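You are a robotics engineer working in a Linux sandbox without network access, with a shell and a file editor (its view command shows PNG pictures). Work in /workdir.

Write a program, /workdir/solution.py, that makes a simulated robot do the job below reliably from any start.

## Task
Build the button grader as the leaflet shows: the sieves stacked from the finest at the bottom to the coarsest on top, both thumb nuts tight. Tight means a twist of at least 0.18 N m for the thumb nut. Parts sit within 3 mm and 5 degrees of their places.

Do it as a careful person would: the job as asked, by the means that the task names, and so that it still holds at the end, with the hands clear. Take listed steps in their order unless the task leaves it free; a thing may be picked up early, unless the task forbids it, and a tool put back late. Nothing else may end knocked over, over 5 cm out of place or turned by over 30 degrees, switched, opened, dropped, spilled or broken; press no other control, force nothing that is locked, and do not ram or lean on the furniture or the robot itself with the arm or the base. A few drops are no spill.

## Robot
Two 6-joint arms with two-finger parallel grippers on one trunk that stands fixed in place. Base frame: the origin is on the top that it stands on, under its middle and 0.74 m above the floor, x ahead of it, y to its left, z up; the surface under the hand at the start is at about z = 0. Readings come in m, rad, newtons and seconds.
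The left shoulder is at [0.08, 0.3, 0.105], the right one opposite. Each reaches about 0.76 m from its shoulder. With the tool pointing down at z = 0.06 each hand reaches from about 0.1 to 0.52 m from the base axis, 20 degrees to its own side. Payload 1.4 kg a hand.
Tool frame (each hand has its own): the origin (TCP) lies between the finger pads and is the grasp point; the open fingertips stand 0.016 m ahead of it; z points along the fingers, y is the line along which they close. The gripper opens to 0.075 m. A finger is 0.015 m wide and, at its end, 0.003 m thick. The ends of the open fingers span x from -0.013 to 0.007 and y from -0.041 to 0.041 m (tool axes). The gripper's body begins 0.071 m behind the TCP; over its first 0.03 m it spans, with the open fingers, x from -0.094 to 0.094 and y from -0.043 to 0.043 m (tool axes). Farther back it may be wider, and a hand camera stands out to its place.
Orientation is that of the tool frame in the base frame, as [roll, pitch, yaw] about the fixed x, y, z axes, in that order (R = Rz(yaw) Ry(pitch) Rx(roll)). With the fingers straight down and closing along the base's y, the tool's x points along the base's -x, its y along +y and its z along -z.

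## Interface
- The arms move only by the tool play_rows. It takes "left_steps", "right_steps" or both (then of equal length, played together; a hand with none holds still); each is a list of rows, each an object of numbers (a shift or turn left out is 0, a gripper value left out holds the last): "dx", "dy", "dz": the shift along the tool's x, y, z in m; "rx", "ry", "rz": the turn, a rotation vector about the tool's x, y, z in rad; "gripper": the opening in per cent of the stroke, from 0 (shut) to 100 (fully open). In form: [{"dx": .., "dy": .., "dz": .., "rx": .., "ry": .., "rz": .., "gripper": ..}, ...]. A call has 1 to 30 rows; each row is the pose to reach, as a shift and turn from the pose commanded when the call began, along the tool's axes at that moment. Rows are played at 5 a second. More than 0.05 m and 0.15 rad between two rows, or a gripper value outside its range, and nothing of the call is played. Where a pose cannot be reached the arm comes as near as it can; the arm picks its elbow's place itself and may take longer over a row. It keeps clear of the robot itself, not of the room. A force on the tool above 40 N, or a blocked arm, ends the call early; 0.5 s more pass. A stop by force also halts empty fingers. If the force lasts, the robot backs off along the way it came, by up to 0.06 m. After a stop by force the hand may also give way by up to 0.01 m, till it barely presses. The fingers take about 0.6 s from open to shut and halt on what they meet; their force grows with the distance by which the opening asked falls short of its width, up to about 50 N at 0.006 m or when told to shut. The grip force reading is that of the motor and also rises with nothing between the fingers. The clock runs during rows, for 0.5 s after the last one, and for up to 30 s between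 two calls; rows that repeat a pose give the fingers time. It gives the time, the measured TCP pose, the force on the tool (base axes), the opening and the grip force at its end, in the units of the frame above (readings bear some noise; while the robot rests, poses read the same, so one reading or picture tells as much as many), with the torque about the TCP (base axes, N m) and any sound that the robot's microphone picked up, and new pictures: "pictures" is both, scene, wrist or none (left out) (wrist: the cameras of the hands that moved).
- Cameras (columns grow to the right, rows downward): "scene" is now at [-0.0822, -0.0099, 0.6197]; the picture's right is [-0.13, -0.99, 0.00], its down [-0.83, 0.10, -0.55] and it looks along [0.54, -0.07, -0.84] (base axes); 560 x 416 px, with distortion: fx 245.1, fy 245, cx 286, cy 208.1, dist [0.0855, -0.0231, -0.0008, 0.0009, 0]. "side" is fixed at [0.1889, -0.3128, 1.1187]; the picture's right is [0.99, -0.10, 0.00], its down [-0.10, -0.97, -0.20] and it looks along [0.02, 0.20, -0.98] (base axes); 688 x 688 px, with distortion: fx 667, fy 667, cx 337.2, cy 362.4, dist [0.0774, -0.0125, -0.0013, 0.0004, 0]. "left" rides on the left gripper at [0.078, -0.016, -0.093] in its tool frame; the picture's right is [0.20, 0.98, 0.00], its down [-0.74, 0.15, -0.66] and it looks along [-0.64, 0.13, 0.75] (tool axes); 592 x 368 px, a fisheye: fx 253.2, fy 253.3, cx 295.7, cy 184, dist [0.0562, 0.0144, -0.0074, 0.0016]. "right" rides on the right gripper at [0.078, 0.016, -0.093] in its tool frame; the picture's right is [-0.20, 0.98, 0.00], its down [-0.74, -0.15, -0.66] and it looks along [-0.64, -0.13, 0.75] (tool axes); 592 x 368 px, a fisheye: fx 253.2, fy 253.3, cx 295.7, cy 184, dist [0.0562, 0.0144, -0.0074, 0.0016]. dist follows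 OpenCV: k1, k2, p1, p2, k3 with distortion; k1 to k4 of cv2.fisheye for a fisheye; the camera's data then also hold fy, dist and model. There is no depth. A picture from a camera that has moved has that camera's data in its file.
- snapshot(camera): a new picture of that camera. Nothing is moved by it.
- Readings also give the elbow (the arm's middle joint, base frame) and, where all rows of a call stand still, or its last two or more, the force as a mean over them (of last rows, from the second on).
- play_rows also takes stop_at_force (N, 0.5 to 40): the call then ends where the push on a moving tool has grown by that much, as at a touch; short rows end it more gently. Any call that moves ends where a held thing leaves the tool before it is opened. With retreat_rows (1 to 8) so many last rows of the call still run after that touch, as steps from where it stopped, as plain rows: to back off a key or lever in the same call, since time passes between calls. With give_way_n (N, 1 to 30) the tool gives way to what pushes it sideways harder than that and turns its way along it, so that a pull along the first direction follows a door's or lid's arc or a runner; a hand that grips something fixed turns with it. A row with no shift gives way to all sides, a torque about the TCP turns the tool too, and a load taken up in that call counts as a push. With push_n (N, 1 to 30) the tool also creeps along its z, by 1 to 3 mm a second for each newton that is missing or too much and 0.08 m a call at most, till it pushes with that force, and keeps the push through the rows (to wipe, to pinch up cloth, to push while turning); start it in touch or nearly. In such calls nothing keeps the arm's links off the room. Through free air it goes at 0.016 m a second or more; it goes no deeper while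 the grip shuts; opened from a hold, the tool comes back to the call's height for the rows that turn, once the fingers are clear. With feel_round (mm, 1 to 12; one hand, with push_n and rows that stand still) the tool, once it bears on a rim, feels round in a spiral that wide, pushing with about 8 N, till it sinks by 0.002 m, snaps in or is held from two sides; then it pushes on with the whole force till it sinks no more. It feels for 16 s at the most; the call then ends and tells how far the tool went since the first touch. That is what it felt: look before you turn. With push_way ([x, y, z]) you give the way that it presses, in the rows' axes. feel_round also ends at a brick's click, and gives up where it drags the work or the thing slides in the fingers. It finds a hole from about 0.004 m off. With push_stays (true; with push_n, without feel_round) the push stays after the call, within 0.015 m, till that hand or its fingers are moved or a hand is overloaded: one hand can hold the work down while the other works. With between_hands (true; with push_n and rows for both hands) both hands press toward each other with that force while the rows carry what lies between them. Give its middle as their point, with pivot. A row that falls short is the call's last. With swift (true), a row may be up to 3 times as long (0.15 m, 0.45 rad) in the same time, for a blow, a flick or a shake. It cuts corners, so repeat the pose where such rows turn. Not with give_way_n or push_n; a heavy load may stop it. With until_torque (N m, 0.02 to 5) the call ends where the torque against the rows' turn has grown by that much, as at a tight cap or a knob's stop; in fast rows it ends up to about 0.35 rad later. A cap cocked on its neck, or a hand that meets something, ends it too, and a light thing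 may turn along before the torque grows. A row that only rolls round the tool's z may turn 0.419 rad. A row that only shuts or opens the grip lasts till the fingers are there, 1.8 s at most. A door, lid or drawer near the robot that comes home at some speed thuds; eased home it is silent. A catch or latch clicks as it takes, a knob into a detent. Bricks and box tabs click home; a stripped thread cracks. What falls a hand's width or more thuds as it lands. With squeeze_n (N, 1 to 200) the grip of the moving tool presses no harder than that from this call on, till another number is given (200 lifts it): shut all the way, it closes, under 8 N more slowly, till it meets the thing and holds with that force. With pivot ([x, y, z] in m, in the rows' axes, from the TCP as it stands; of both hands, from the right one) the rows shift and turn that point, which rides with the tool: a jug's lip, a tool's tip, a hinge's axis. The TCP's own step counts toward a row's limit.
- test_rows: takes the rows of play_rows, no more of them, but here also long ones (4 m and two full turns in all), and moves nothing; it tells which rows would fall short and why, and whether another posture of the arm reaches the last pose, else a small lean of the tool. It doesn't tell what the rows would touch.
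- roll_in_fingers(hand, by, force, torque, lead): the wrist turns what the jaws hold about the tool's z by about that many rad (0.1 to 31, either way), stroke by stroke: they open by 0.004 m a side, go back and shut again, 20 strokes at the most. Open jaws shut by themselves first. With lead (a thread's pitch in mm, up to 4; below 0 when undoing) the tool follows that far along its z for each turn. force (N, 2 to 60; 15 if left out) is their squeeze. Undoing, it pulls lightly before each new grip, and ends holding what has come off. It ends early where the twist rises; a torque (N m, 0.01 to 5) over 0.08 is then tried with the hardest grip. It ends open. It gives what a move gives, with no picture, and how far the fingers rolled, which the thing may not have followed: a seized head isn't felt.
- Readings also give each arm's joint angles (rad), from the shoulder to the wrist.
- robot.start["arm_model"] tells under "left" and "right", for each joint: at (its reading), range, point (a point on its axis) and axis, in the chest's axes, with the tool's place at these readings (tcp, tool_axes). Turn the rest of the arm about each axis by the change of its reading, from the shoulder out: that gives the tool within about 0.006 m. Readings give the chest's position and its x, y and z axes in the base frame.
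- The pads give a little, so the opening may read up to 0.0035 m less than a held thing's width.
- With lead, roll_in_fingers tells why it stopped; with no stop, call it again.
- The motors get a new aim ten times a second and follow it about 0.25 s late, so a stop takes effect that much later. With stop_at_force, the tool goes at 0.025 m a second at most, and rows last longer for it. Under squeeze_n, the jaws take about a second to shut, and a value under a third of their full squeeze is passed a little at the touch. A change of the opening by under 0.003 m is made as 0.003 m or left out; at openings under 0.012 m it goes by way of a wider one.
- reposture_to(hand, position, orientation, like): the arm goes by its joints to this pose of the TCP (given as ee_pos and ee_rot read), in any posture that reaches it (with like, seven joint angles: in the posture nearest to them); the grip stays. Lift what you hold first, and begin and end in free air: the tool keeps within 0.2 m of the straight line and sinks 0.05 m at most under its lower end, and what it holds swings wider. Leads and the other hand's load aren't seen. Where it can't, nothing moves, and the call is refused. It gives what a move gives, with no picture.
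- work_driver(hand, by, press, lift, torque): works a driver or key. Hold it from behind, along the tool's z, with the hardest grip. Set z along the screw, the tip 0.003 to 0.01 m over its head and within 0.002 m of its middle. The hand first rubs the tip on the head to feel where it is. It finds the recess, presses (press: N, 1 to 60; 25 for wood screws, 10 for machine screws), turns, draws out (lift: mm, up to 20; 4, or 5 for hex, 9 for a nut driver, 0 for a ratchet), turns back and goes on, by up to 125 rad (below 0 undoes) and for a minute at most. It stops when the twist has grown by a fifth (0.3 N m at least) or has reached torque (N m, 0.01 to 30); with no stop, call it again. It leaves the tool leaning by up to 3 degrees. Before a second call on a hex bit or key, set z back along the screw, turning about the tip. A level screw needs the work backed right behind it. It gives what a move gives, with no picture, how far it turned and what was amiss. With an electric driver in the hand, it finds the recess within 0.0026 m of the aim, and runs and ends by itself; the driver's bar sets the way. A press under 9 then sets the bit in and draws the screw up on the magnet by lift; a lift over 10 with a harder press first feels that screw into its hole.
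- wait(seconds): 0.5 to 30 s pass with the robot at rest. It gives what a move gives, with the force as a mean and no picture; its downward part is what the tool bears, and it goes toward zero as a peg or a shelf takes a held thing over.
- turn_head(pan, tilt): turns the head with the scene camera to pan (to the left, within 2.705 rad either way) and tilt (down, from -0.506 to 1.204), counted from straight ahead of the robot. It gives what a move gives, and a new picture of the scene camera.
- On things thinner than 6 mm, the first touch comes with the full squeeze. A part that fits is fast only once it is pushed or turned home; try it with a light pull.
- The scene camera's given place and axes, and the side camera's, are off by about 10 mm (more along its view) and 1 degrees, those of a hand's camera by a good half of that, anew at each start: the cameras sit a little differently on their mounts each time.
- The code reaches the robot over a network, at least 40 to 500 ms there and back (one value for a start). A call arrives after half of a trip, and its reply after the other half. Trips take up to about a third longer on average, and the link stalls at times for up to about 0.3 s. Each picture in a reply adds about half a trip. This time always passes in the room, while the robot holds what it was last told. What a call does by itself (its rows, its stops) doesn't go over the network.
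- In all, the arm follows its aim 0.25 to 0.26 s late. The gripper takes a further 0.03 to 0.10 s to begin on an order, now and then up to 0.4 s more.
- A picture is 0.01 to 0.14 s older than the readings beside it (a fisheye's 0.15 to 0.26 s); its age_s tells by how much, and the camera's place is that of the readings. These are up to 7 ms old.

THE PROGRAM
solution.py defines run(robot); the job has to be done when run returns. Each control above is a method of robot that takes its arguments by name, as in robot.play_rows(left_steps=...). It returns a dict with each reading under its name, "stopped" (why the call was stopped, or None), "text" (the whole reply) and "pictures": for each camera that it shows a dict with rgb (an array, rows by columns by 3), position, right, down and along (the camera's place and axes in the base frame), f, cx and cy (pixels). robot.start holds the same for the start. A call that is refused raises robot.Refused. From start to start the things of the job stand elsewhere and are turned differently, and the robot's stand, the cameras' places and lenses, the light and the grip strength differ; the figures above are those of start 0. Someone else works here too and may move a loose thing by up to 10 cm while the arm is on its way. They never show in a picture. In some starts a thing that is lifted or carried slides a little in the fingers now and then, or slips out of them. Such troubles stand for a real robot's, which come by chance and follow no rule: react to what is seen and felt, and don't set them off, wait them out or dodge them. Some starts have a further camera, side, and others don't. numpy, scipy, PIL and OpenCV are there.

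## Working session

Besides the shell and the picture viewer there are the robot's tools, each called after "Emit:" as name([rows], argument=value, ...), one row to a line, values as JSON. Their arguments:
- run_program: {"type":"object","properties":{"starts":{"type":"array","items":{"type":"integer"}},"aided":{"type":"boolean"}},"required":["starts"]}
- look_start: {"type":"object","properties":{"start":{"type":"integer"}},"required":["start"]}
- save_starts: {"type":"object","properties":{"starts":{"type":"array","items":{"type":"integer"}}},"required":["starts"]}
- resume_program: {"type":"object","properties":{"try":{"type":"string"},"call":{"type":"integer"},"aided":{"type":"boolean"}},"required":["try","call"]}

Start 0 reads:
time: 0.0
left_ee_pos: [0.4002, 0.292, 0.1157]
left_ee_rot: [-3.121, 0.007, -3.136]
left_wrist_force: [-1.1, -0.1, 0.2]
left_torque: [-0.03, -0.02, -0.01]
left_opening: 0.075
left_grip_force: 0.0
left_joint angles: [0.01, 0.431, 0.0, 1.333, 1.368, 1.55, 0.016]
left_elbow: [0.1909, 0.299, 0.3452]
right_ee_pos: [0.3988, -0.2931, 0.1222]
right_ee_rot: [3.124, -0.014, 3.131]
right_wrist_force: [-0.8, 0.7, -0.3]
right_torque: [0.01, -0.06, 0.0]
right_opening: 0.075
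right_grip_force: 0.0
right_joint angles: [0.009, 0.447, 0.0, 1.29, 1.419, 1.553, 0.019]
right_elbow: [0.194, -0.2991, 0.3431]
chest position: [0.0001, 0.0, 0.105]
chest axes: [[1.0, 0.0, 0.0], [0.0, 1.0, 0.0], [0.0, 0.0, 1.0]]
head pan, tilt: [-0.126, 0.991]
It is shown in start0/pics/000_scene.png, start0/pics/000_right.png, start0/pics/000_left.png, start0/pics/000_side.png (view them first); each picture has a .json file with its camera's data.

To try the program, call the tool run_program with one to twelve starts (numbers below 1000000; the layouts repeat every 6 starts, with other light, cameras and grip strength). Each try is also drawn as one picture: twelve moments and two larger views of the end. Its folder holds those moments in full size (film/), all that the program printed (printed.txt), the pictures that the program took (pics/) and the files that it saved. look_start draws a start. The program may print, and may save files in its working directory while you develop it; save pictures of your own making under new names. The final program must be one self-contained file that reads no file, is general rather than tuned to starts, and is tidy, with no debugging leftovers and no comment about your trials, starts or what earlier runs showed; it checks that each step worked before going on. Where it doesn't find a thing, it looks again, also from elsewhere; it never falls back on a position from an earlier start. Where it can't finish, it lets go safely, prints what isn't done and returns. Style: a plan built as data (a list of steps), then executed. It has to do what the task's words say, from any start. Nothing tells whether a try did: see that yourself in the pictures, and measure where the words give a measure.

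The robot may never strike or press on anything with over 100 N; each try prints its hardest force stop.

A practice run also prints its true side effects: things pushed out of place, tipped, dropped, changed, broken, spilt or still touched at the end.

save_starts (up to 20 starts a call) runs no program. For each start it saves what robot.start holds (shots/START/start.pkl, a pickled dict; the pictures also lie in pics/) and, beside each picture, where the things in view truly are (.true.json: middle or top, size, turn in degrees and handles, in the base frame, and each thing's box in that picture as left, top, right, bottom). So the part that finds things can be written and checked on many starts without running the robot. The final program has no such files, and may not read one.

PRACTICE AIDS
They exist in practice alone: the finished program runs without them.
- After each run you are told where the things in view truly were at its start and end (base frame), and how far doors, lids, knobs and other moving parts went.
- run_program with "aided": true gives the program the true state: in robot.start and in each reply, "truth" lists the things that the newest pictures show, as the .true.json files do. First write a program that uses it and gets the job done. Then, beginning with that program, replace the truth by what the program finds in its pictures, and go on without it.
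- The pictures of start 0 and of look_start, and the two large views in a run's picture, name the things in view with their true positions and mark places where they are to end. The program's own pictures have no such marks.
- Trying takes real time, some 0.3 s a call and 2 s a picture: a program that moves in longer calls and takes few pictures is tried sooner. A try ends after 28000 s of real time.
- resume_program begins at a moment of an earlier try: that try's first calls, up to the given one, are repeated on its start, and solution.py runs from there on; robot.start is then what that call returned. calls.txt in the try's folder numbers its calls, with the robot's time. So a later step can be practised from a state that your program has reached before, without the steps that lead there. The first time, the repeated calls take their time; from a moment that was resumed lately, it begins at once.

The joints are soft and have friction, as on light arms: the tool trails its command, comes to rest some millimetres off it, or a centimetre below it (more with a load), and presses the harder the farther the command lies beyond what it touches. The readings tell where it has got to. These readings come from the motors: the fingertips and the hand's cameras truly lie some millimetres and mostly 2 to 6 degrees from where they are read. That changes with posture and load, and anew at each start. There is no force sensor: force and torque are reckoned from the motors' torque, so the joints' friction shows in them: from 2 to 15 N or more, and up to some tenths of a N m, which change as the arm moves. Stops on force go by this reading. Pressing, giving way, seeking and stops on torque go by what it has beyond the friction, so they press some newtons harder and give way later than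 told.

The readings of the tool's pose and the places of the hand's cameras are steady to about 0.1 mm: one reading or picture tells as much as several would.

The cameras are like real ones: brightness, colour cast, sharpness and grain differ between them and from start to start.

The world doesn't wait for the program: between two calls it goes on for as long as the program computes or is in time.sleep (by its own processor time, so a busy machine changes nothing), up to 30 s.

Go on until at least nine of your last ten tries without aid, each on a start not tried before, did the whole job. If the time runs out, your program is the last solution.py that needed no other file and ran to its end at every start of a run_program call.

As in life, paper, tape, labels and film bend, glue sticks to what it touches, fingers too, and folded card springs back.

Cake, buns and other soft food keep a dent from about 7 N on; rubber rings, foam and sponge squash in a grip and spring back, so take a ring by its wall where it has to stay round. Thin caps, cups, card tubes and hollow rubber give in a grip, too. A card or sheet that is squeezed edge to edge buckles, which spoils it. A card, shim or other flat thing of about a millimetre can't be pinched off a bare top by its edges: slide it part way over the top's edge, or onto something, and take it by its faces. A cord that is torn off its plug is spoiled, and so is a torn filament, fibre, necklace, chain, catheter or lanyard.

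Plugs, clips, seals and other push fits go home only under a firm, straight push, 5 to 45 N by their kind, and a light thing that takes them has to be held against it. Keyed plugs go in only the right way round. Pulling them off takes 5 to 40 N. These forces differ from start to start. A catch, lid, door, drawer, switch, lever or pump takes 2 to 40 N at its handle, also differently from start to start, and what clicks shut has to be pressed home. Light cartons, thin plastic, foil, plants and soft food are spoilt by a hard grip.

```bash
cd /workdir; ls -laR . | head -60; cat start0/pics/*.json; nproc; free -g; python3 -c "import cv2, scipy, numpy; print(cv2.__version__, scipy.__version__, numpy.__version__)"
```

```text
.:
total 16
drwxr-xr-x  4 agent agent 4096 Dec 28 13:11 .
drwxr-xr-x 22 root  root  4096 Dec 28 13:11 ..
drwxr-xr-x  2 agent agent 4096 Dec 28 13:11 pics
drwxr-xr-x  3 agent agent 4096 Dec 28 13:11 start0

./pics:
total 8
drwxr-xr-x 2 agent agent 4096 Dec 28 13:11 .
drwxr-xr-x 4 agent agent 4096 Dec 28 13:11 ..

./start0:
total 12
drwxr-xr-x 3 agent agent 4096 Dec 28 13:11 .
drwxr-xr-x 4 agent agent 4096 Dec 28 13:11 ..
drwxr-xr-x 2 agent agent 4096 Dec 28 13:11 pics

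./start0/pics:
total 1688
drwxr-xr-x 2 agent agent   4096 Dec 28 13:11 .
drwxr-xr-x 3 agent agent   4096 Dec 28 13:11 ..
-rw-r--r-- 1 agent agent    275 Jan  1  1970 000_left.json
-rw-r--r-- 1 agent agent 315467 Jan  1  1970 000_left.png
-rw-r--r-- 1 agent agent    276 Jan  1  1970 000_right.json
-rw-r--r-- 1 agent agent 303512 Jan  1  1970 000_right.png
-rw-r--r-- 1 agent agent    280 Jan  1  1970 000_scene.json
-rw-r--r-- 1 agent agent 347485 Jan  1  1970 000_scene.png
-rw-r--r-- 1 agent agent    277 Jan  1  1970 000_side.json
-rw-r--r-- 1 agent agent 727496 Jan  1  1970 000_side.png
{"position": [0.3226, 0.2771, 0.2089], "right": [-0.2088, 0.9777, -0.0234], "down": [0.7329, 0.1723, 0.6582], "along": [0.6475, 0.1203, -0.7525], "f": 253.2, "cx": 295.7, "cy": 184.0, "fy": 253.3, "dist": [0.0562, 0.0144, -0.0074, 0.0016], "model": "fisheye", "age_s": 0.184}{"position": [0.3233, -0.2777, 0.2171], "right": [0.2123, 0.9771, 0.0137], "down": [0.7459, -0.1712, 0.6437], "along": [0.6313, -0.1265, -0.7652], "f": 253.2, "cx": 295.7, "cy": 184.0, "fy": 253.3, "dist": [0.0562, 0.0144, -0.0074, 0.0016], "model": "fisheye", "age_s": 0.228}{"position": [-0.0822, -0.0099, 0.6197], "right": [-0.1253, -0.9921, 0.0], "down": [-0.8301, 0.1048, -0.5476], "along": [0.5433, -0.0686, -0.8367], "f": 245.1, "cx": 286.0, "cy": 208.1, "fy": 245.0, "dist": [0.0855, -0.0231, -0.0008, 0.0009, 0], "model": "radial", "age_s": 0.129}{"position": [0.1889, -0.3128, 1.1187], "right": [0.9949, -0.1007, 0.0], "down": [-0.0986, -0.9743, -0.2025], "along": [0.0204, 0.2015, -0.9793], "f": 667.0, "cx": 337.2, "cy": 362.4, "fy": 667.0, "dist": [0.0774, -0.0125, -0.0013, 0.0004, 0], "model": "radial", "age_s": 0.11}2
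               total        used        free      shared  buff/cache   available
Mem:               3           0           3           0           0           3
Swap:              0           0           0
4.12.0 1.16.1 2.3.5
```

View /workdir/start0/pics/000_scene.png

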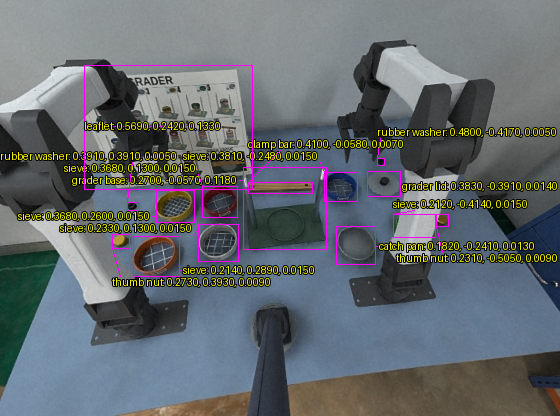

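View /workdir/start0/pics/000_side.png

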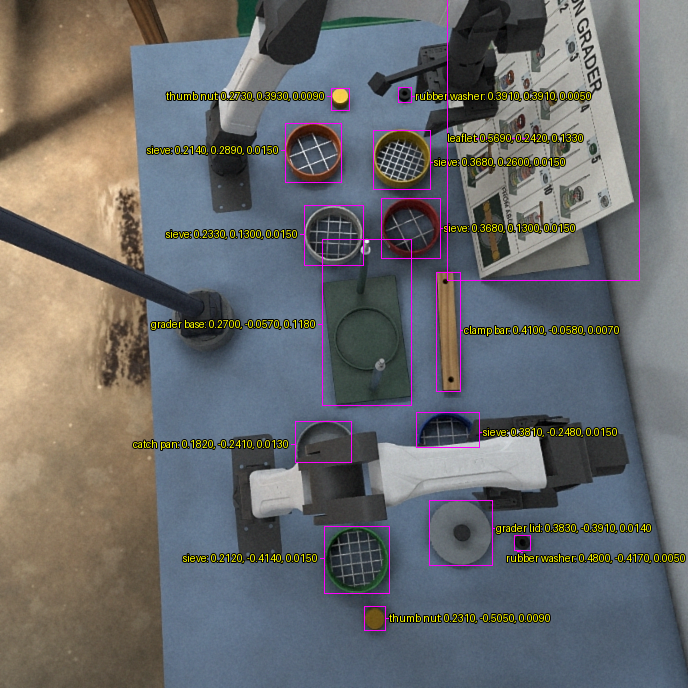

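View /workdir/start0/pics/000_left.png

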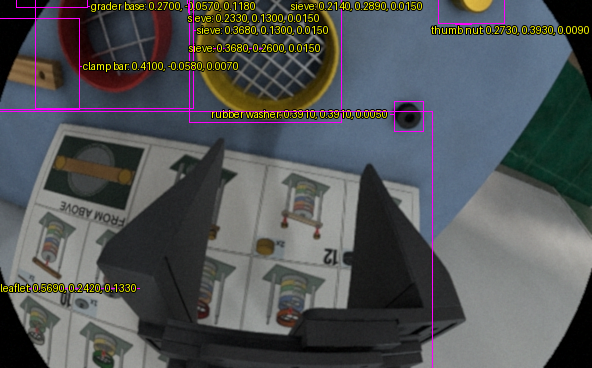

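View /workdir/start0/pics/000_right.png

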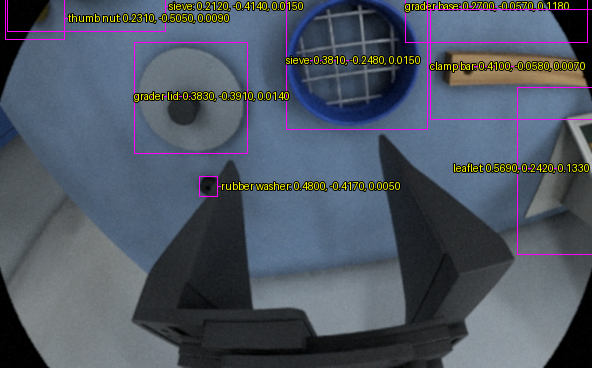

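Emit:
save_starts(starts=[0,1,2,3,4,5,6,7,8,9,10,11,12,13,14,15,16,17,18,19])

```text
shots/0: start.pkl, pics/000_scene.true.json, pics/000_right.true.json, pics/000_left.true.json, pics/000_side.true.json
shots/1: start.pkl, pics/000_scene.true.json, pics/000_right.true.json, pics/000_left.true.json, pics/000_side.true.json
shots/2: start.pkl, pics/000_scene.true.json, pics/000_right.true.json, pics/000_left.true.json, pics/000_side.true.json
shots/3: start.pkl, pics/000_scene.true.json, pics/000_right.true.json, pics/000_left.true.json, pics/000_side.true.json
shots/4: start.pkl, pics/000_scene.true.json, pics/000_right.true.json, pics/000_left.true.json, pics/000_side.true.json
shots/5: start.pkl, pics/000_scene.true.json, pics/000_right.true.json, pics/000_left.true.json, pics/000_side.true.json
shots/6: start.pkl, pics/000_scene.true.json, pics/000_right.true.json, pics/000_left.true.json, pics/000_side.true.json
shots/7: start.pkl, pics/000_scene.true.json, pics/000_right.true.json, pics/000_left.true.json, pics/000_side.true.json
shots/8: start.pkl, pics/000_scene.true.json, pics/000_right.true.json, pics/000_left.true.json, pics/000_side.true.json
shots/9: start.pkl, pics/000_scene.true.json, pics/000_right.true.json, pics/000_left.true.json, pics/000_side.true.json
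shots/10: start.pkl, pics/000_scene.true.json, pics/000_right.true.json, pics/000_left.true.json, pics/000_side.true.json
shots/11: start.pkl, pics/000_scene.true.json, pics/000_right.true.json, pics/000_left.true.json, pics/000_side.true.json
shots/12: start.pkl, pics/000_scene.true.json, pics/000_right.true.json, pics/000_left.true.json, pics/000_side.true.json
shots/13: start.pkl, pics/000_scene.true.json, pics/000_right.true.json, pics/000_left.true.json, pics/000_side.true.json
shots/14: start.pkl, pics/000_scene.true.json, pics/000_right.true.json, pics/000_left.true.json, pics/000_side.true.json
shots/15: start.pkl, pics/000_scene.true.json, pics/000_right.true.json, pics/000_left.true.json, pics/000_side.true.json
shots/16: start.pkl, pics/000_scene.true.json, pics/000_right.true.json, pics/000_left.true.json, pics/000_side.true.json
shots/17: start.pkl, pics/000_scene.true.json, pics/000_right.true.json, pics/000_left.true.json, pics/000_side.true.json
shots/18: start.pkl, pics/000_scene.true.json, pics/000_right.true.json, pics/000_left.true.json, pics/000_side.true.json
shots/19: start.pkl, pics/000_scene.true.json, pics/000_right.true.json, pics/000_left.true.json, pics/000_side.true.json
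```

Emit:
look_start(start=1)

```text
time: 0.0
left_ee_pos: [0.399, 0.293, 0.115]
left_ee_rot: [-3.122, 0.0, -3.134]
left_wrist_force: [0.5, -0.5, 0.5]
left_torque: [-0.01, 0.0, 0.01]
left_opening: 0.0749
left_grip_force: 0.0
left_joint angles: [0.009, 0.433, 0.0, 1.337, 1.372, 1.552, 0.017]
left_elbow: [0.1912, 0.2991, 0.3452]
right_ee_pos: [0.4004, -0.2927, 0.1227]
right_ee_rot: [3.121, -0.005, 3.131]
right_wrist_force: [0.7, -0.2, -0.8]
right_torque: [0.02, -0.02, -0.03]
right_opening: 0.0749
right_grip_force: 0.1
right_joint angles: [0.009, 0.447, 0.0, 1.286, 1.412, 1.55, 0.019]
right_elbow: [0.1941, -0.2992, 0.3432]
chest position: [0.0, -0.0001, 0.1048]
chest axes: [[1.0, 0.0, 0.0], [0.0, 1.0, 0.0], [0.0, 0.0, 1.0]]
head pan, tilt: [-0.155, 0.883]
pictures: runs/002_start1/pics/000_scene.png, runs/002_start1/pics/000_right.png, runs/002_start1/pics/000_left.png, runs/002_start1/pics/000_side.png
```

```bash
cd /workdir; cat shots/0/pics/000_scene.true.json; echo; ls shots/0/pics; python3 -c "
import pickle
d=pickle.load(open('shots/0/start.pkl','rb'))
for k,v in d.items():
    if k=='pictures':
        for c,p in v.items(): print(c,{a:(b if a!='rgb' else b.shape) for a,b in p.items()})
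    else: print(k,repr(v))
"
```

```text
{"time_s": 0.0, "things": [{"name": "grader base", "centre": [0.27, -0.057, 0.118], "size": [0.216, 0.128, 0.237], "yaw": -90.0, "tilt": 0, "foot_top_z": [0.0, 0.237], "box": [243, 167, 326, 249]}, {"name": "catch pan", "centre": [0.182, -0.241, 0.013], "size": [0.1, 0.1, 0.026], "yaw": -84.0, "tilt": 0, "foot_top_z": [0.0, 0.026], "box": [336, 226, 375, 264]}, {"name": "sieve", "centre": [0.368, 0.26, 0.015], "size": [0.1, 0.1, 0.03], "yaw": -117.0, "tilt": 0, "foot_top_z": [0.0, 0.03], "box": [156, 190, 194, 222]}, {"name": "sieve", "centre": [0.212, -0.414, 0.015], "size": [0.1, 0.1, 0.03], "yaw": -89.0, "tilt": 0, "foot_top_z": [0.0, 0.03], "box": [393, 214, 435, 237]}, {"name": "sieve", "centre": [0.233, 0.13, 0.015], "size": [0.1, 0.1, 0.03], "yaw": -99.0, "tilt": 0, "foot_top_z": [0.0, 0.03], "box": [198, 224, 238, 261]}, {"name": "sieve", "centre": [0.381, -0.248, 0.015], "size": [0.1, 0.1, 0.03], "yaw": -93.0, "tilt": 0, "foot_top_z": [0.0, 0.03], "box": [324, 172, 357, 201]}, {"name": "sieve", "centre": [0.214, 0.289, 0.015], "size": [0.1, 0.1, 0.03], "yaw": -74.0, "tilt": 0, "foot_top_z": [0.0, 0.03], "box": [133, 236, 179, 276]}, {"name": "sieve", "centre": [0.368, 0.13, 0.015], "size": [0.1, 0.1, 0.03], "yaw": -72.0, "tilt": 0, "foot_top_z": [0.0, 0.03], "box": [202, 186, 237, 217]}, {"name": "grader lid", "centre": [0.383, -0.391, 0.014], "size": [0.1, 0.1, 0.028], "yaw": -82.0, "tilt": 0, "foot_top_z": [0.0, 0.028], "box": [367, 171, 400, 196]}, {"name": "clamp bar", "centre": [0.41, -0.058, 0.007], "size": [0.208, 0.028, 0.014], "yaw": -95.0, "tilt": 0, "foot_top_z": [0.0, 0.014], "box": [248, 182, 312, 193]}, {"name": "rubber washer", "centre": [0.391, 0.391, 0.005], "size": [0.023, 0.023, 0.01], "yaw": -82.0, "tilt":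 0, "foot_top_z": [0.0, 0.01], "box": [127, 202, 137, 210]}, {"name": "rubber washer", "centre": [0.48, -0.417, 0.005], "size": [0.023, 0.023, 0.01], "yaw": -75.0, "tilt": 0, "foot_top_z": [0.0, 0.01], "box": [377, 158, 384, 165]}, {"name": "thumb nut", "centre": [0.273, 0.393, 0.009], "size": [0.032, 0.032, 0.018], "yaw": -114.0, "tilt": 0, "foot_top_z": [0.0, 0.018], "box": [112, 234, 129, 248]}, {"name": "thumb nut", "centre": [0.231, -0.505, 0.009], "size": [0.032, 0.032, 0.018], "yaw": -110.0, "tilt": 0, "foot_top_z": [0.0, 0.018], "box": [436, 214, 448, 226]}, {"name": "leaflet", "centre": [0.569, 0.242, 0.133], "size": [0.42, 0.193, 0.265], "yaw": -88.0, "tilt": 0, "foot_top_z": [0.0, 0.265], "box": [84, 65, 252, 189]}]}
000_left.json
000_left.png
000_left.true.json
000_right.json
000_right.png
000_right.true.json
000_scene.json
000_scene.png
000_scene.true.json
000_side.json
000_side.png
000_side.true.json
stopped None
text 'time: 0.0\nleft_ee_pos: [0.4002, 0.292, 0.1157]\nleft_ee_rot: [-3.121, 0.007, -3.136]\nleft_wrist_force: [-1.1, -0.1, 0.2]\nleft_torque: [-0.03, -0.02, -0.01]\nleft_opening: 0.075\nleft_grip_force: 0.0\nleft_joint angles: [0.01, 0.431, 0.0, 1.333, 1.368, 1.55, 0.016]\nleft_elbow: [0.1909, 0.299, 0.3452]\nright_ee_pos: [0.3988, -0.2931, 0.1222]\nright_ee_rot: [3.124, -0.014, 3.131]\nright_wrist_force: [-0.8, 0.7, -0.3]\nright_torque: [0.01, -0.06, 0.0]\nright_opening: 0.075\nright_grip_force: 0.0\nright_joint angles: [0.009, 0.447, 0.0, 1.29, 1.419, 1.553, 0.019]\nright_elbow: [0.194, -0.2991, 0.3431]\nchest position: [0.0001, 0.0, 0.105]\nchest axes: [[1.0, 0.0, 0.0], [0.0, 1.0, 0.0], [0.0, 0.0, 1.0]]\nhead pan, tilt: [-0.126, 0.991]'
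time 0.0
left_ee_pos [0.4002, 0.292, 0.1157]
left_ee_rot [-3.121, 0.007, -3.136]
left_wrist_force [-1.1, -0.1, 0.2]
left_torque [-0.03, -0.02, -0.01]
left_opening 0.075
left_grip_force 0.0
left_joint angles [0.01, 0.431, 0.0, 1.333, 1.368, 1.55, 0.016]
left_elbow [0.1909, 0.299, 0.3452]
right_ee_pos [0.3988, -0.2931, 0.1222]
right_ee_rot [3.124, -0.014, 3.131]
right_wrist_force [-0.8, 0.7, -0.3]
right_torque [0.01, -0.06, 0.0]
right_opening 0.075
right_grip_force 0.0
right_joint angles [0.009, 0.447, 0.0, 1.29, 1.419, 1.553, 0.019]
right_elbow [0.194, -0.2991, 0.3431]
chest position [0.0001, 0.0, 0.105]
chest axes [[1.0, 0.0, 0.0], [0.0, 1.0, 0.0], [0.0, 0.0, 1.0]]
head pan, tilt [-0.126, 0.991]
scene {'position': array([-0.0822, -0.0099,  0.6197]), 'right': array([-0.1253, -0.9921,  0.    ]), 'down': array([-0.8301,  0.1048, -0.5476]), 'along': array([ 0.5433, -0.0686, -0.8367]), 'f': 245.1, 'cx': 286.0, 'cy': 208.1, 'fy': 245.0, 'dist': array([ 0.0855, -0.0231, -0.0008,  0.0009,  0.    ]), 'model': 'radial', 'age_s': 0.129, 'rgb': (416, 560, 3)}
right {'position': array([ 0.3233, -0.2777,  0.2171]), 'right': array([0.2123, 0.9771, 0.0137]), 'down': array([ 0.7459, -0.1712,  0.6437]), 'along': array([ 0.6313, -0.1265, -0.7652]), 'f': 253.2, 'cx': 295.7, 'cy': 184.0, 'fy': 253.3, 'dist': array([ 0.0562,  0.0144, -0.0074,  0.0016]), 'model': 'fisheye', 'age_s': 0.228, 'rgb': (368, 592, 3)}
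left {'position': array([0.3226, 0.2771, 0.2089]), 'right': array([-0.2088,  0.9777, -0.0234]), 'down': array([0.7329, 0.1723, 0.6582]), 'along': array([ 0.6475,  0.1203, -0.7525]), 'f': 253.2, 'cx': 295.7, 'cy': 184.0, 'fy': 253.3, 'dist': array([ 0.0562,  0.0144, -0.0074,  0.0016]), 'model': 'fisheye', 'age_s': 0.184, 'rgb': (368, 592, 3)}
side {'position': array([ 0.1889, -0.3128,  1.1187]), 'right': array([ 0.9949, -0.1007,  0.    ]), 'down': array([-0.0986, -0.9743, -0.2025]), 'along': array([ 0.0204,  0.2015, -0.9793]), 'f': 667.0, 'cx': 337.2, 'cy': 362.4, 'fy': 667.0, 'dist': array([ 0.0774, -0.0125, -0.0013,  0.0004,  0.    ]), 'model': 'radial', 'age_s': 0.11, 'rgb': (688, 688, 3)}
arm_model {'left': {'at': [0.01047, 0.43197, 0.0, 1.33326, 1.36869, 1.54915, 0.01571], 'range': [[-2.58309, 3.01942], [-1.53589, 2.05949], [0.0, 0.0], [0.03491, 3.05433], [-1.53589, 1.53589], [0.03491, 3.10669], [-2.05949, 2.05949]], 'point': [[0.06, 0.3, -0.0409], [0.08, 0.2998, 0.0], [0.08, 0.2998, 0.0], [0.1905, 0.2986, 0.2398], [0.4425, 0.2959, 0.2513], [0.4825, 0.2955, 0.1776], [0.4433, 0.2952, 0.142]], 'axis': [[0.0, 0.0, -1.0], [0.0106, 0.9999, 0.0], [0.0, 0.0, 0.0], [0.0106, 0.9999, 0.0], [0.0106, 0.9999, 0.0], [0.9999, -0.0106, 0.0077], [-0.0075, 0.0218, 0.9997]], 'slides': [False, False, False, False, False, False, False], 'tcp': [0.4003, 0.2921, 0.0108], 'tool_axes': [[-1.0, -0.0051, -0.0074], [-0.005, 0.9998, -0.0218], [0.0075, -0.0218, -0.9997]]}, 'right': {'at': [0.00908, 0.44733, 0.0, 1.2891, 1.41808, 1.55282, 0.01937], 'range': [[-2.58309, 3.01942], [-1.53589, 2.05949], [0.0, 0.0], [0.03491, 3.05433], [-1.53589, 1.53589], [0.03491, 3.10669], [-2.05949, 2.05949]], 'point': [[0.06, -0.3, -0.0409], [0.08, -0.2998, 0.0], [0.08, -0.2998, 0.0], [0.1942, -0.2988, 0.2381], [0.4457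, -0.2965, 0.2568], [0.4843, -0.2961, 0.1823], [0.4443, -0.2959, 0.1476]], 'axis': [[0.0, 0.0, 1.0], [-0.0091, 1.0, 0.0], [0.0, 0.0, 0.0], [-0.0091, 1.0, 0.0], [-0.0091, 1.0, 0.0], [-0.9999, -0.0091, 0.0129], [-0.0131, 0.0179, -0.9998]], 'slides': [False, False, False, False, False, False, False], 'tcp': [0.3986, -0.2931, 0.0172], 'tool_axes': [[-0.9999, 0.0103, 0.0133], [0.0106, 0.9998, 0.0177], [-0.0131, 0.0179, -0.9998]]}}
```

View /workdir/runs/002_start1/pics/000_scene.png

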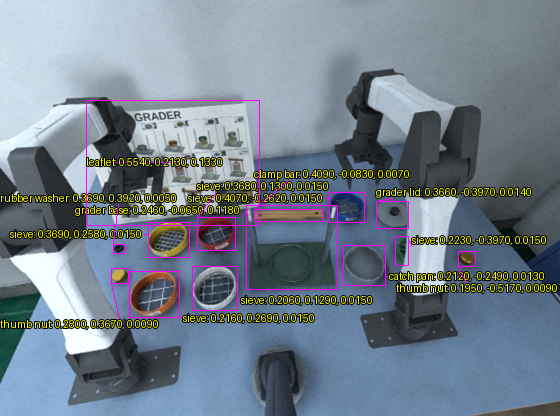

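View /workdir/runs/002_start1/pics/000_side.png

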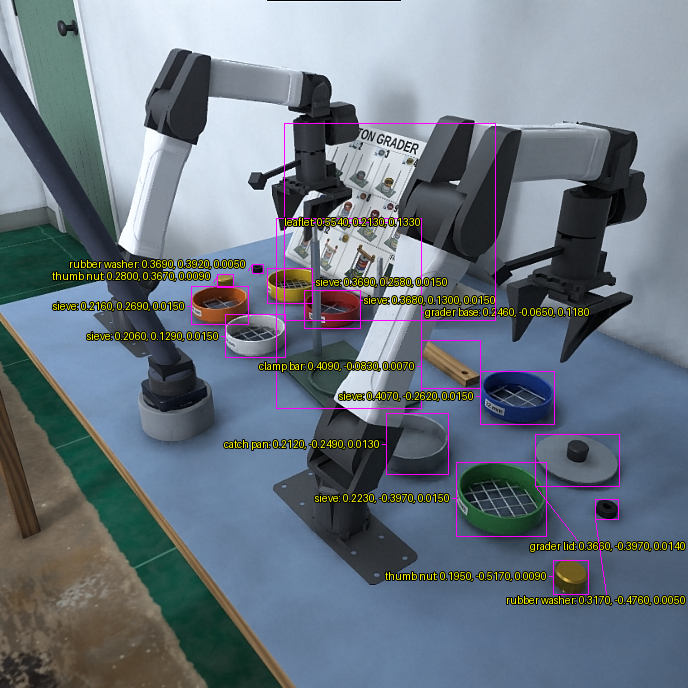

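```bash
cd /workdir; mkdir -p view; cat > mont.py <<'E'
import sys, cv2, numpy as np
def mont(files, cols, scale=1.0, out='view/m.png'):
    ims=[cv2.imread(f) if isinstance(f,str) else f for f in files]
    ims=[cv2.resize(i,None,fx=scale,fy=scale,interpolation=cv2.INTER_CUBIC if scale>1 else cv2.INTER_AREA) for i in ims]
    h=max(i.shape[0] for i in ims); w=max(i.shape[1] for i in ims)
    rows=(len(ims)+cols-1)//cols
    M=np.zeros((rows*h,cols*w,3),np.uint8)
    for k,i in enumerate(ims):
        M[(k//cols)*h:(k//cols)*h+i.shape[0],(k%cols)*w:(k%cols)*w+i.shape[1]]=i
    cv2.imwrite(out,M)
if __name__=='__main__':
    mont(sys.argv[4:],int(sys.argv[2]),float(sys.argv[3]),sys.argv[1])
E
python3 mont.py view/scenes.png 3 1 shots/{0,1,2,3,4,5,6,7,8}/pics/000_scene.png
python3 mont.py view/sides.png 3 0.9 shots/{0,1,2,3,4,5}/pics/000_side.png
python3 - <<'E'
import json,pickle
for s in range(12):
    t=json.load(open(f'shots/{s}/pics/000_scene.true.json'))['things']
    d=pickle.load(open(f'shots/{s}/start.pkl','rb'))
    print(s,list(d['pictures']),d['text'].split('\n')[-1], d['pictures']['scene']['position'], d['pictures']['scene']['f'],d['pictures']['left']['f'])
    if s<7:
      for x in t: print('   ',x['name'],x['centre'],x['size'],x['yaw'])
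E
```

```text
0 ['scene', 'right', 'left', 'side'] head pan, tilt: [-0.126, 0.991] [-0.0822 -0.0099  0.6197] 245.1 253.2
    grader base [0.27, -0.057, 0.118] [0.216, 0.128, 0.237] -90.0
    catch pan [0.182, -0.241, 0.013] [0.1, 0.1, 0.026] -84.0
    sieve [0.368, 0.26, 0.015] [0.1, 0.1, 0.03] -117.0
    sieve [0.212, -0.414, 0.015] [0.1, 0.1, 0.03] -89.0
    sieve [0.233, 0.13, 0.015] [0.1, 0.1, 0.03] -99.0
    sieve [0.381, -0.248, 0.015] [0.1, 0.1, 0.03] -93.0
    sieve [0.214, 0.289, 0.015] [0.1, 0.1, 0.03] -74.0
    sieve [0.368, 0.13, 0.015] [0.1, 0.1, 0.03] -72.0
    grader lid [0.383, -0.391, 0.014] [0.1, 0.1, 0.028] -82.0
    clamp bar [0.41, -0.058, 0.007] [0.208, 0.028, 0.014] -95.0
    rubber washer [0.391, 0.391, 0.005] [0.023, 0.023, 0.01] -82.0
    rubber washer [0.48, -0.417, 0.005] [0.023, 0.023, 0.01] -75.0
    thumb nut [0.273, 0.393, 0.009] [0.032, 0.032, 0.018] -114.0
    thumb nut [0.231, -0.505, 0.009] [0.032, 0.032, 0.018] -110.0
    leaflet [0.569, 0.242, 0.133] [0.42, 0.193, 0.265] -88.0
1 ['scene', 'right', 'left', 'side'] head pan, tilt: [-0.155, 0.883] [-0.0699 -0.014   0.6224] 265.9 253.2
    grader base [0.246, -0.065, 0.118] [0.216, 0.128, 0.237] -96.0
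    catch pan [0.212, -0.249, 0.013] [0.1, 0.1, 0.026] -85.0
    sieve [0.369, 0.258, 0.015] [0.1, 0.1, 0.03] -111.0
    sieve [0.223, -0.397, 0.015] [0.1, 0.1, 0.03] -115.0
    sieve [0.206, 0.129, 0.015] [0.1, 0.1, 0.03] -90.0
    sieve [0.407, -0.262, 0.015] [0.1, 0.1, 0.03] -88.0
    sieve [0.216, 0.269, 0.015] [0.1, 0.1, 0.03] -89.0
    sieve [0.368, 0.13, 0.015] [0.1, 0.1, 0.03] -72.0
    grader lid [0.366, -0.397, 0.014] [0.1, 0.1, 0.028] -89.0
    clamp bar [0.409, -0.083, 0.007] [0.208, 0.028, 0.014] -96.0
    rubber washer [0.369, 0.392, 0.005] [0.023, 0.023, 0.01] -63.0
    rubber washer [0.317, -0.476, 0.005] [0.023, 0.023, 0.01] -95.0
    thumb nut [0.28, 0.367, 0.009] [0.032, 0.032, 0.018] -84.0
    thumb nut [0.195, -0.517, 0.009] [0.032, 0.032, 0.018] -121.0
    leaflet [0.554, 0.213, 0.133] [0.42, 0.193, 0.265] -90.0
2 ['scene', 'right', 'left', 'side'] head pan, tilt: [-0.117, 0.97] [-0.0806 -0.0093  0.6214] 211.2 253.2
    grader base [0.281, -0.058, 0.118] [0.216, 0.128, 0.237] -89.0
    catch pan [0.191, -0.259, 0.013] [0.1, 0.1, 0.026] -67.0
    sieve [0.368, 0.26, 0.015] [0.1, 0.1, 0.03] -117.0
    sieve [0.21, -0.407, 0.015] [0.1, 0.1, 0.03] -95.0
    sieve [0.217, 0.121, 0.015] [0.1, 0.1, 0.03] -95.0
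    sieve [0.413, -0.253, 0.015] [0.1, 0.1, 0.03] -77.0
    sieve [0.18, 0.249, 0.015] [0.1, 0.1, 0.03] -80.0
    sieve [0.368, 0.13, 0.015] [0.1, 0.1, 0.03] -72.0
    grader lid [0.394, -0.392, 0.014] [0.1, 0.1, 0.028] -94.0
    clamp bar [0.446, -0.055, 0.007] [0.208, 0.028, 0.014] -77.0
    rubber washer [0.346, 0.388, 0.005] [0.023, 0.023, 0.01] -84.0
    rubber washer [0.492, -0.457, 0.005] [0.023, 0.023, 0.01] -102.0
    thumb nut [0.248, 0.367, 0.009] [0.032, 0.032, 0.018] -75.0
    thumb nut [0.304, -0.5, 0.009] [0.032, 0.032, 0.018] -120.0
    leaflet [0.576, 0.311, 0.133] [0.42, 0.193, 0.265] -90.0
3 ['scene', 'right', 'left', 'side'] head pan, tilt: [-0.103, 0.969] [-0.0803 -0.0082  0.6215] 280.1 253.2
    grader base [0.235, -0.069, 0.118] [0.216, 0.128, 0.237] -93.0
    catch pan [0.207, -0.255, 0.013] [0.1, 0.1, 0.026] -96.0
    sieve [0.368, 0.26, 0.015] [0.1, 0.1, 0.03] -117.0
    sieve [0.21, -0.388, 0.015] [0.1, 0.1, 0.03] -101.0
    sieve [0.233, 0.13, 0.015] [0.1, 0.1, 0.03] -99.0
    sieve [0.505, -0.119, 0.015] [0.1, 0.1, 0.03] -107.0
    sieve [0.219, 0.296, 0.015] [0.1, 0.1, 0.03] -76.0
    sieve [0.373, 0.131, 0.015] [0.1, 0.1, 0.03] -76.0
    grader lid [0.37, -0.364, 0.014] [0.1, 0.1, 0.028] -63.0
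    clamp bar [0.383, -0.15, 0.007] [0.208, 0.028, 0.014] -91.0
    rubber washer [0.383, 0.36, 0.005] [0.023, 0.023, 0.01] -91.0
    rubber washer [0.523, -0.388, 0.005] [0.023, 0.023, 0.01] -124.0
    thumb nut [0.326, 0.399, 0.009] [0.032, 0.032, 0.018] -83.0
    thumb nut [0.2, -0.483, 0.009] [0.032, 0.032, 0.018] -76.0
    leaflet [0.556, 0.263, 0.133] [0.42, 0.193, 0.265] -90.0
4 ['scene', 'right', 'left', 'side'] head pan, tilt: [0.218, 0.944] [-0.0779  0.0182  0.6204] 219.0 253.2
    grader base [0.327, 0.084, 0.118] [0.216, 0.128, 0.237] -82.0
    catch pan [0.145, 0.019, 0.013] [0.1, 0.1, 0.026] -97.0
    sieve [0.418, 0.41, 0.015] [0.1, 0.1, 0.03] -117.0
    sieve [0.171, -0.245, 0.015] [0.1, 0.1, 0.03] -90.0
    sieve [0.281, 0.279, 0.015] [0.1, 0.1, 0.03] -88.0
    sieve [0.49, -0.094, 0.015] [0.1, 0.1, 0.03] -74.0
    sieve [0.199, 0.406, 0.015] [0.1, 0.1, 0.03] -82.0
    sieve [0.418, 0.28, 0.015] [0.1, 0.1, 0.03] -72.0
    grader lid [0.427, -0.231, 0.014] [0.1, 0.1, 0.028] -98.0
    clamp bar [0.453, 0.088, 0.007] [0.208, 0.028, 0.014] -92.0
    rubber washer [0.361, 0.558, 0.005] [0.023, 0.023, 0.01] -116.0
    rubber washer [0.325, -0.284, 0.005] [0.023, 0.023, 0.01] -111.0
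    thumb nut [0.263, 0.511, 0.009] [0.032, 0.032, 0.018] -121.0
    thumb nut [0.245, -0.355, 0.009] [0.032, 0.032, 0.018] -121.0
    leaflet [0.615, 0.366, 0.133] [0.42, 0.193, 0.265] -94.0
5 ['scene', 'right', 'left', 'side'] head pan, tilt: [-0.068, 0.949] [-0.0787 -0.0056  0.6231] 250.9 253.2
    grader base [0.282, -0.072, 0.118] [0.216, 0.128, 0.237] -91.0
    catch pan [0.248, -0.253, 0.013] [0.1, 0.1, 0.026] -96.0
    sieve [0.368, 0.26, 0.015] [0.1, 0.1, 0.03] -117.0
    sieve [0.212, -0.4, 0.015] [0.1, 0.1, 0.03] -100.0
    sieve [0.228, 0.121, 0.015] [0.1, 0.1, 0.03] -87.0
    sieve [0.426, -0.24, 0.015] [0.1, 0.1, 0.03] -75.0
    sieve [0.224, 0.295, 0.015] [0.1, 0.1, 0.03] -91.0
    sieve [0.368, 0.13, 0.015] [0.1, 0.1, 0.03] -72.0
    grader lid [0.398, -0.384, 0.014] [0.1, 0.1, 0.028] -72.0
    clamp bar [0.398, -0.06, 0.007] [0.208, 0.028, 0.014] -90.0
    rubber washer [0.345, 0.406, 0.005] [0.023, 0.023, 0.01] -60.0
    rubber washer [0.394, -0.494, 0.005] [0.023, 0.023, 0.01] -129.0
    thumb nut [0.28, 0.383, 0.009] [0.032, 0.032, 0.018] -71.0
    thumb nut [0.315, -0.502, 0.009] [0.032, 0.032, 0.018] -75.0
    leaflet [0.548, 0.197, 0.133] [0.42, 0.193, 0.265] -90.0
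6 ['scene', 'right', 'left', 'side'] head pan, tilt: [-0.105, 1.079] [-0.0887 -0.0075  0.6132] 226.4 253.2
    grader base [0.27, -0.057, 0.118] [0.216, 0.128, 0.237] -90.0
    catch pan [0.182, -0.241, 0.013] [0.1, 0.1, 0.026] -84.0
    sieve [0.368, 0.26, 0.015] [0.1, 0.1, 0.03] -117.0
    sieve [0.212, -0.414, 0.015] [0.1, 0.1, 0.03] -89.0
    sieve [0.233, 0.13, 0.015] [0.1, 0.1, 0.03] -99.0
    sieve [0.381, -0.248, 0.015] [0.1, 0.1, 0.03] -93.0
    sieve [0.214, 0.289, 0.015] [0.1, 0.1, 0.03] -74.0
    sieve [0.368, 0.13, 0.015] [0.1, 0.1, 0.03] -72.0
    grader lid [0.383, -0.391, 0.014] [0.1, 0.1, 0.028] -82.0
    clamp bar [0.41, -0.058, 0.007] [0.208, 0.028, 0.014] -95.0
    rubber washer [0.391, 0.391, 0.005] [0.023, 0.023, 0.01] -82.0
    rubber washer [0.48, -0.417, 0.005] [0.023, 0.023, 0.01] -75.0
    thumb nut [0.273, 0.393, 0.009] [0.032, 0.032, 0.018] -114.0
    thumb nut [0.231, -0.505, 0.009] [0.032, 0.032, 0.018] -110.0
    leaflet [0.569, 0.242, 0.133] [0.42, 0.193, 0.265] -88.0
7 ['scene', 'right', 'left', 'side'] head pan, tilt: [-0.178, 0.932] [-0.0786 -0.0146  0.6245] 261.8 253.2
8 ['scene', 'right', 'left', 'side'] head pan, tilt: [-0.056, 1.096] [-0.0899 -0.0039  0.6119] 206.2 253.2
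9 ['scene', 'right', 'left', 'side'] head pan, tilt: [-0.12, 0.894] [-0.0753 -0.0102  0.6277] 251.0 253.2
10 ['scene', 'right', 'left', 'side'] head pan, tilt: [0.218, 0.956] [-0.0809  0.0175  0.6226] 204.0 253.2
11 ['scene', 'right', 'left', 'side'] head pan, tilt: [-0.08, 0.962] [-0.0796 -0.0065  0.6222] 278.8 253.2
```

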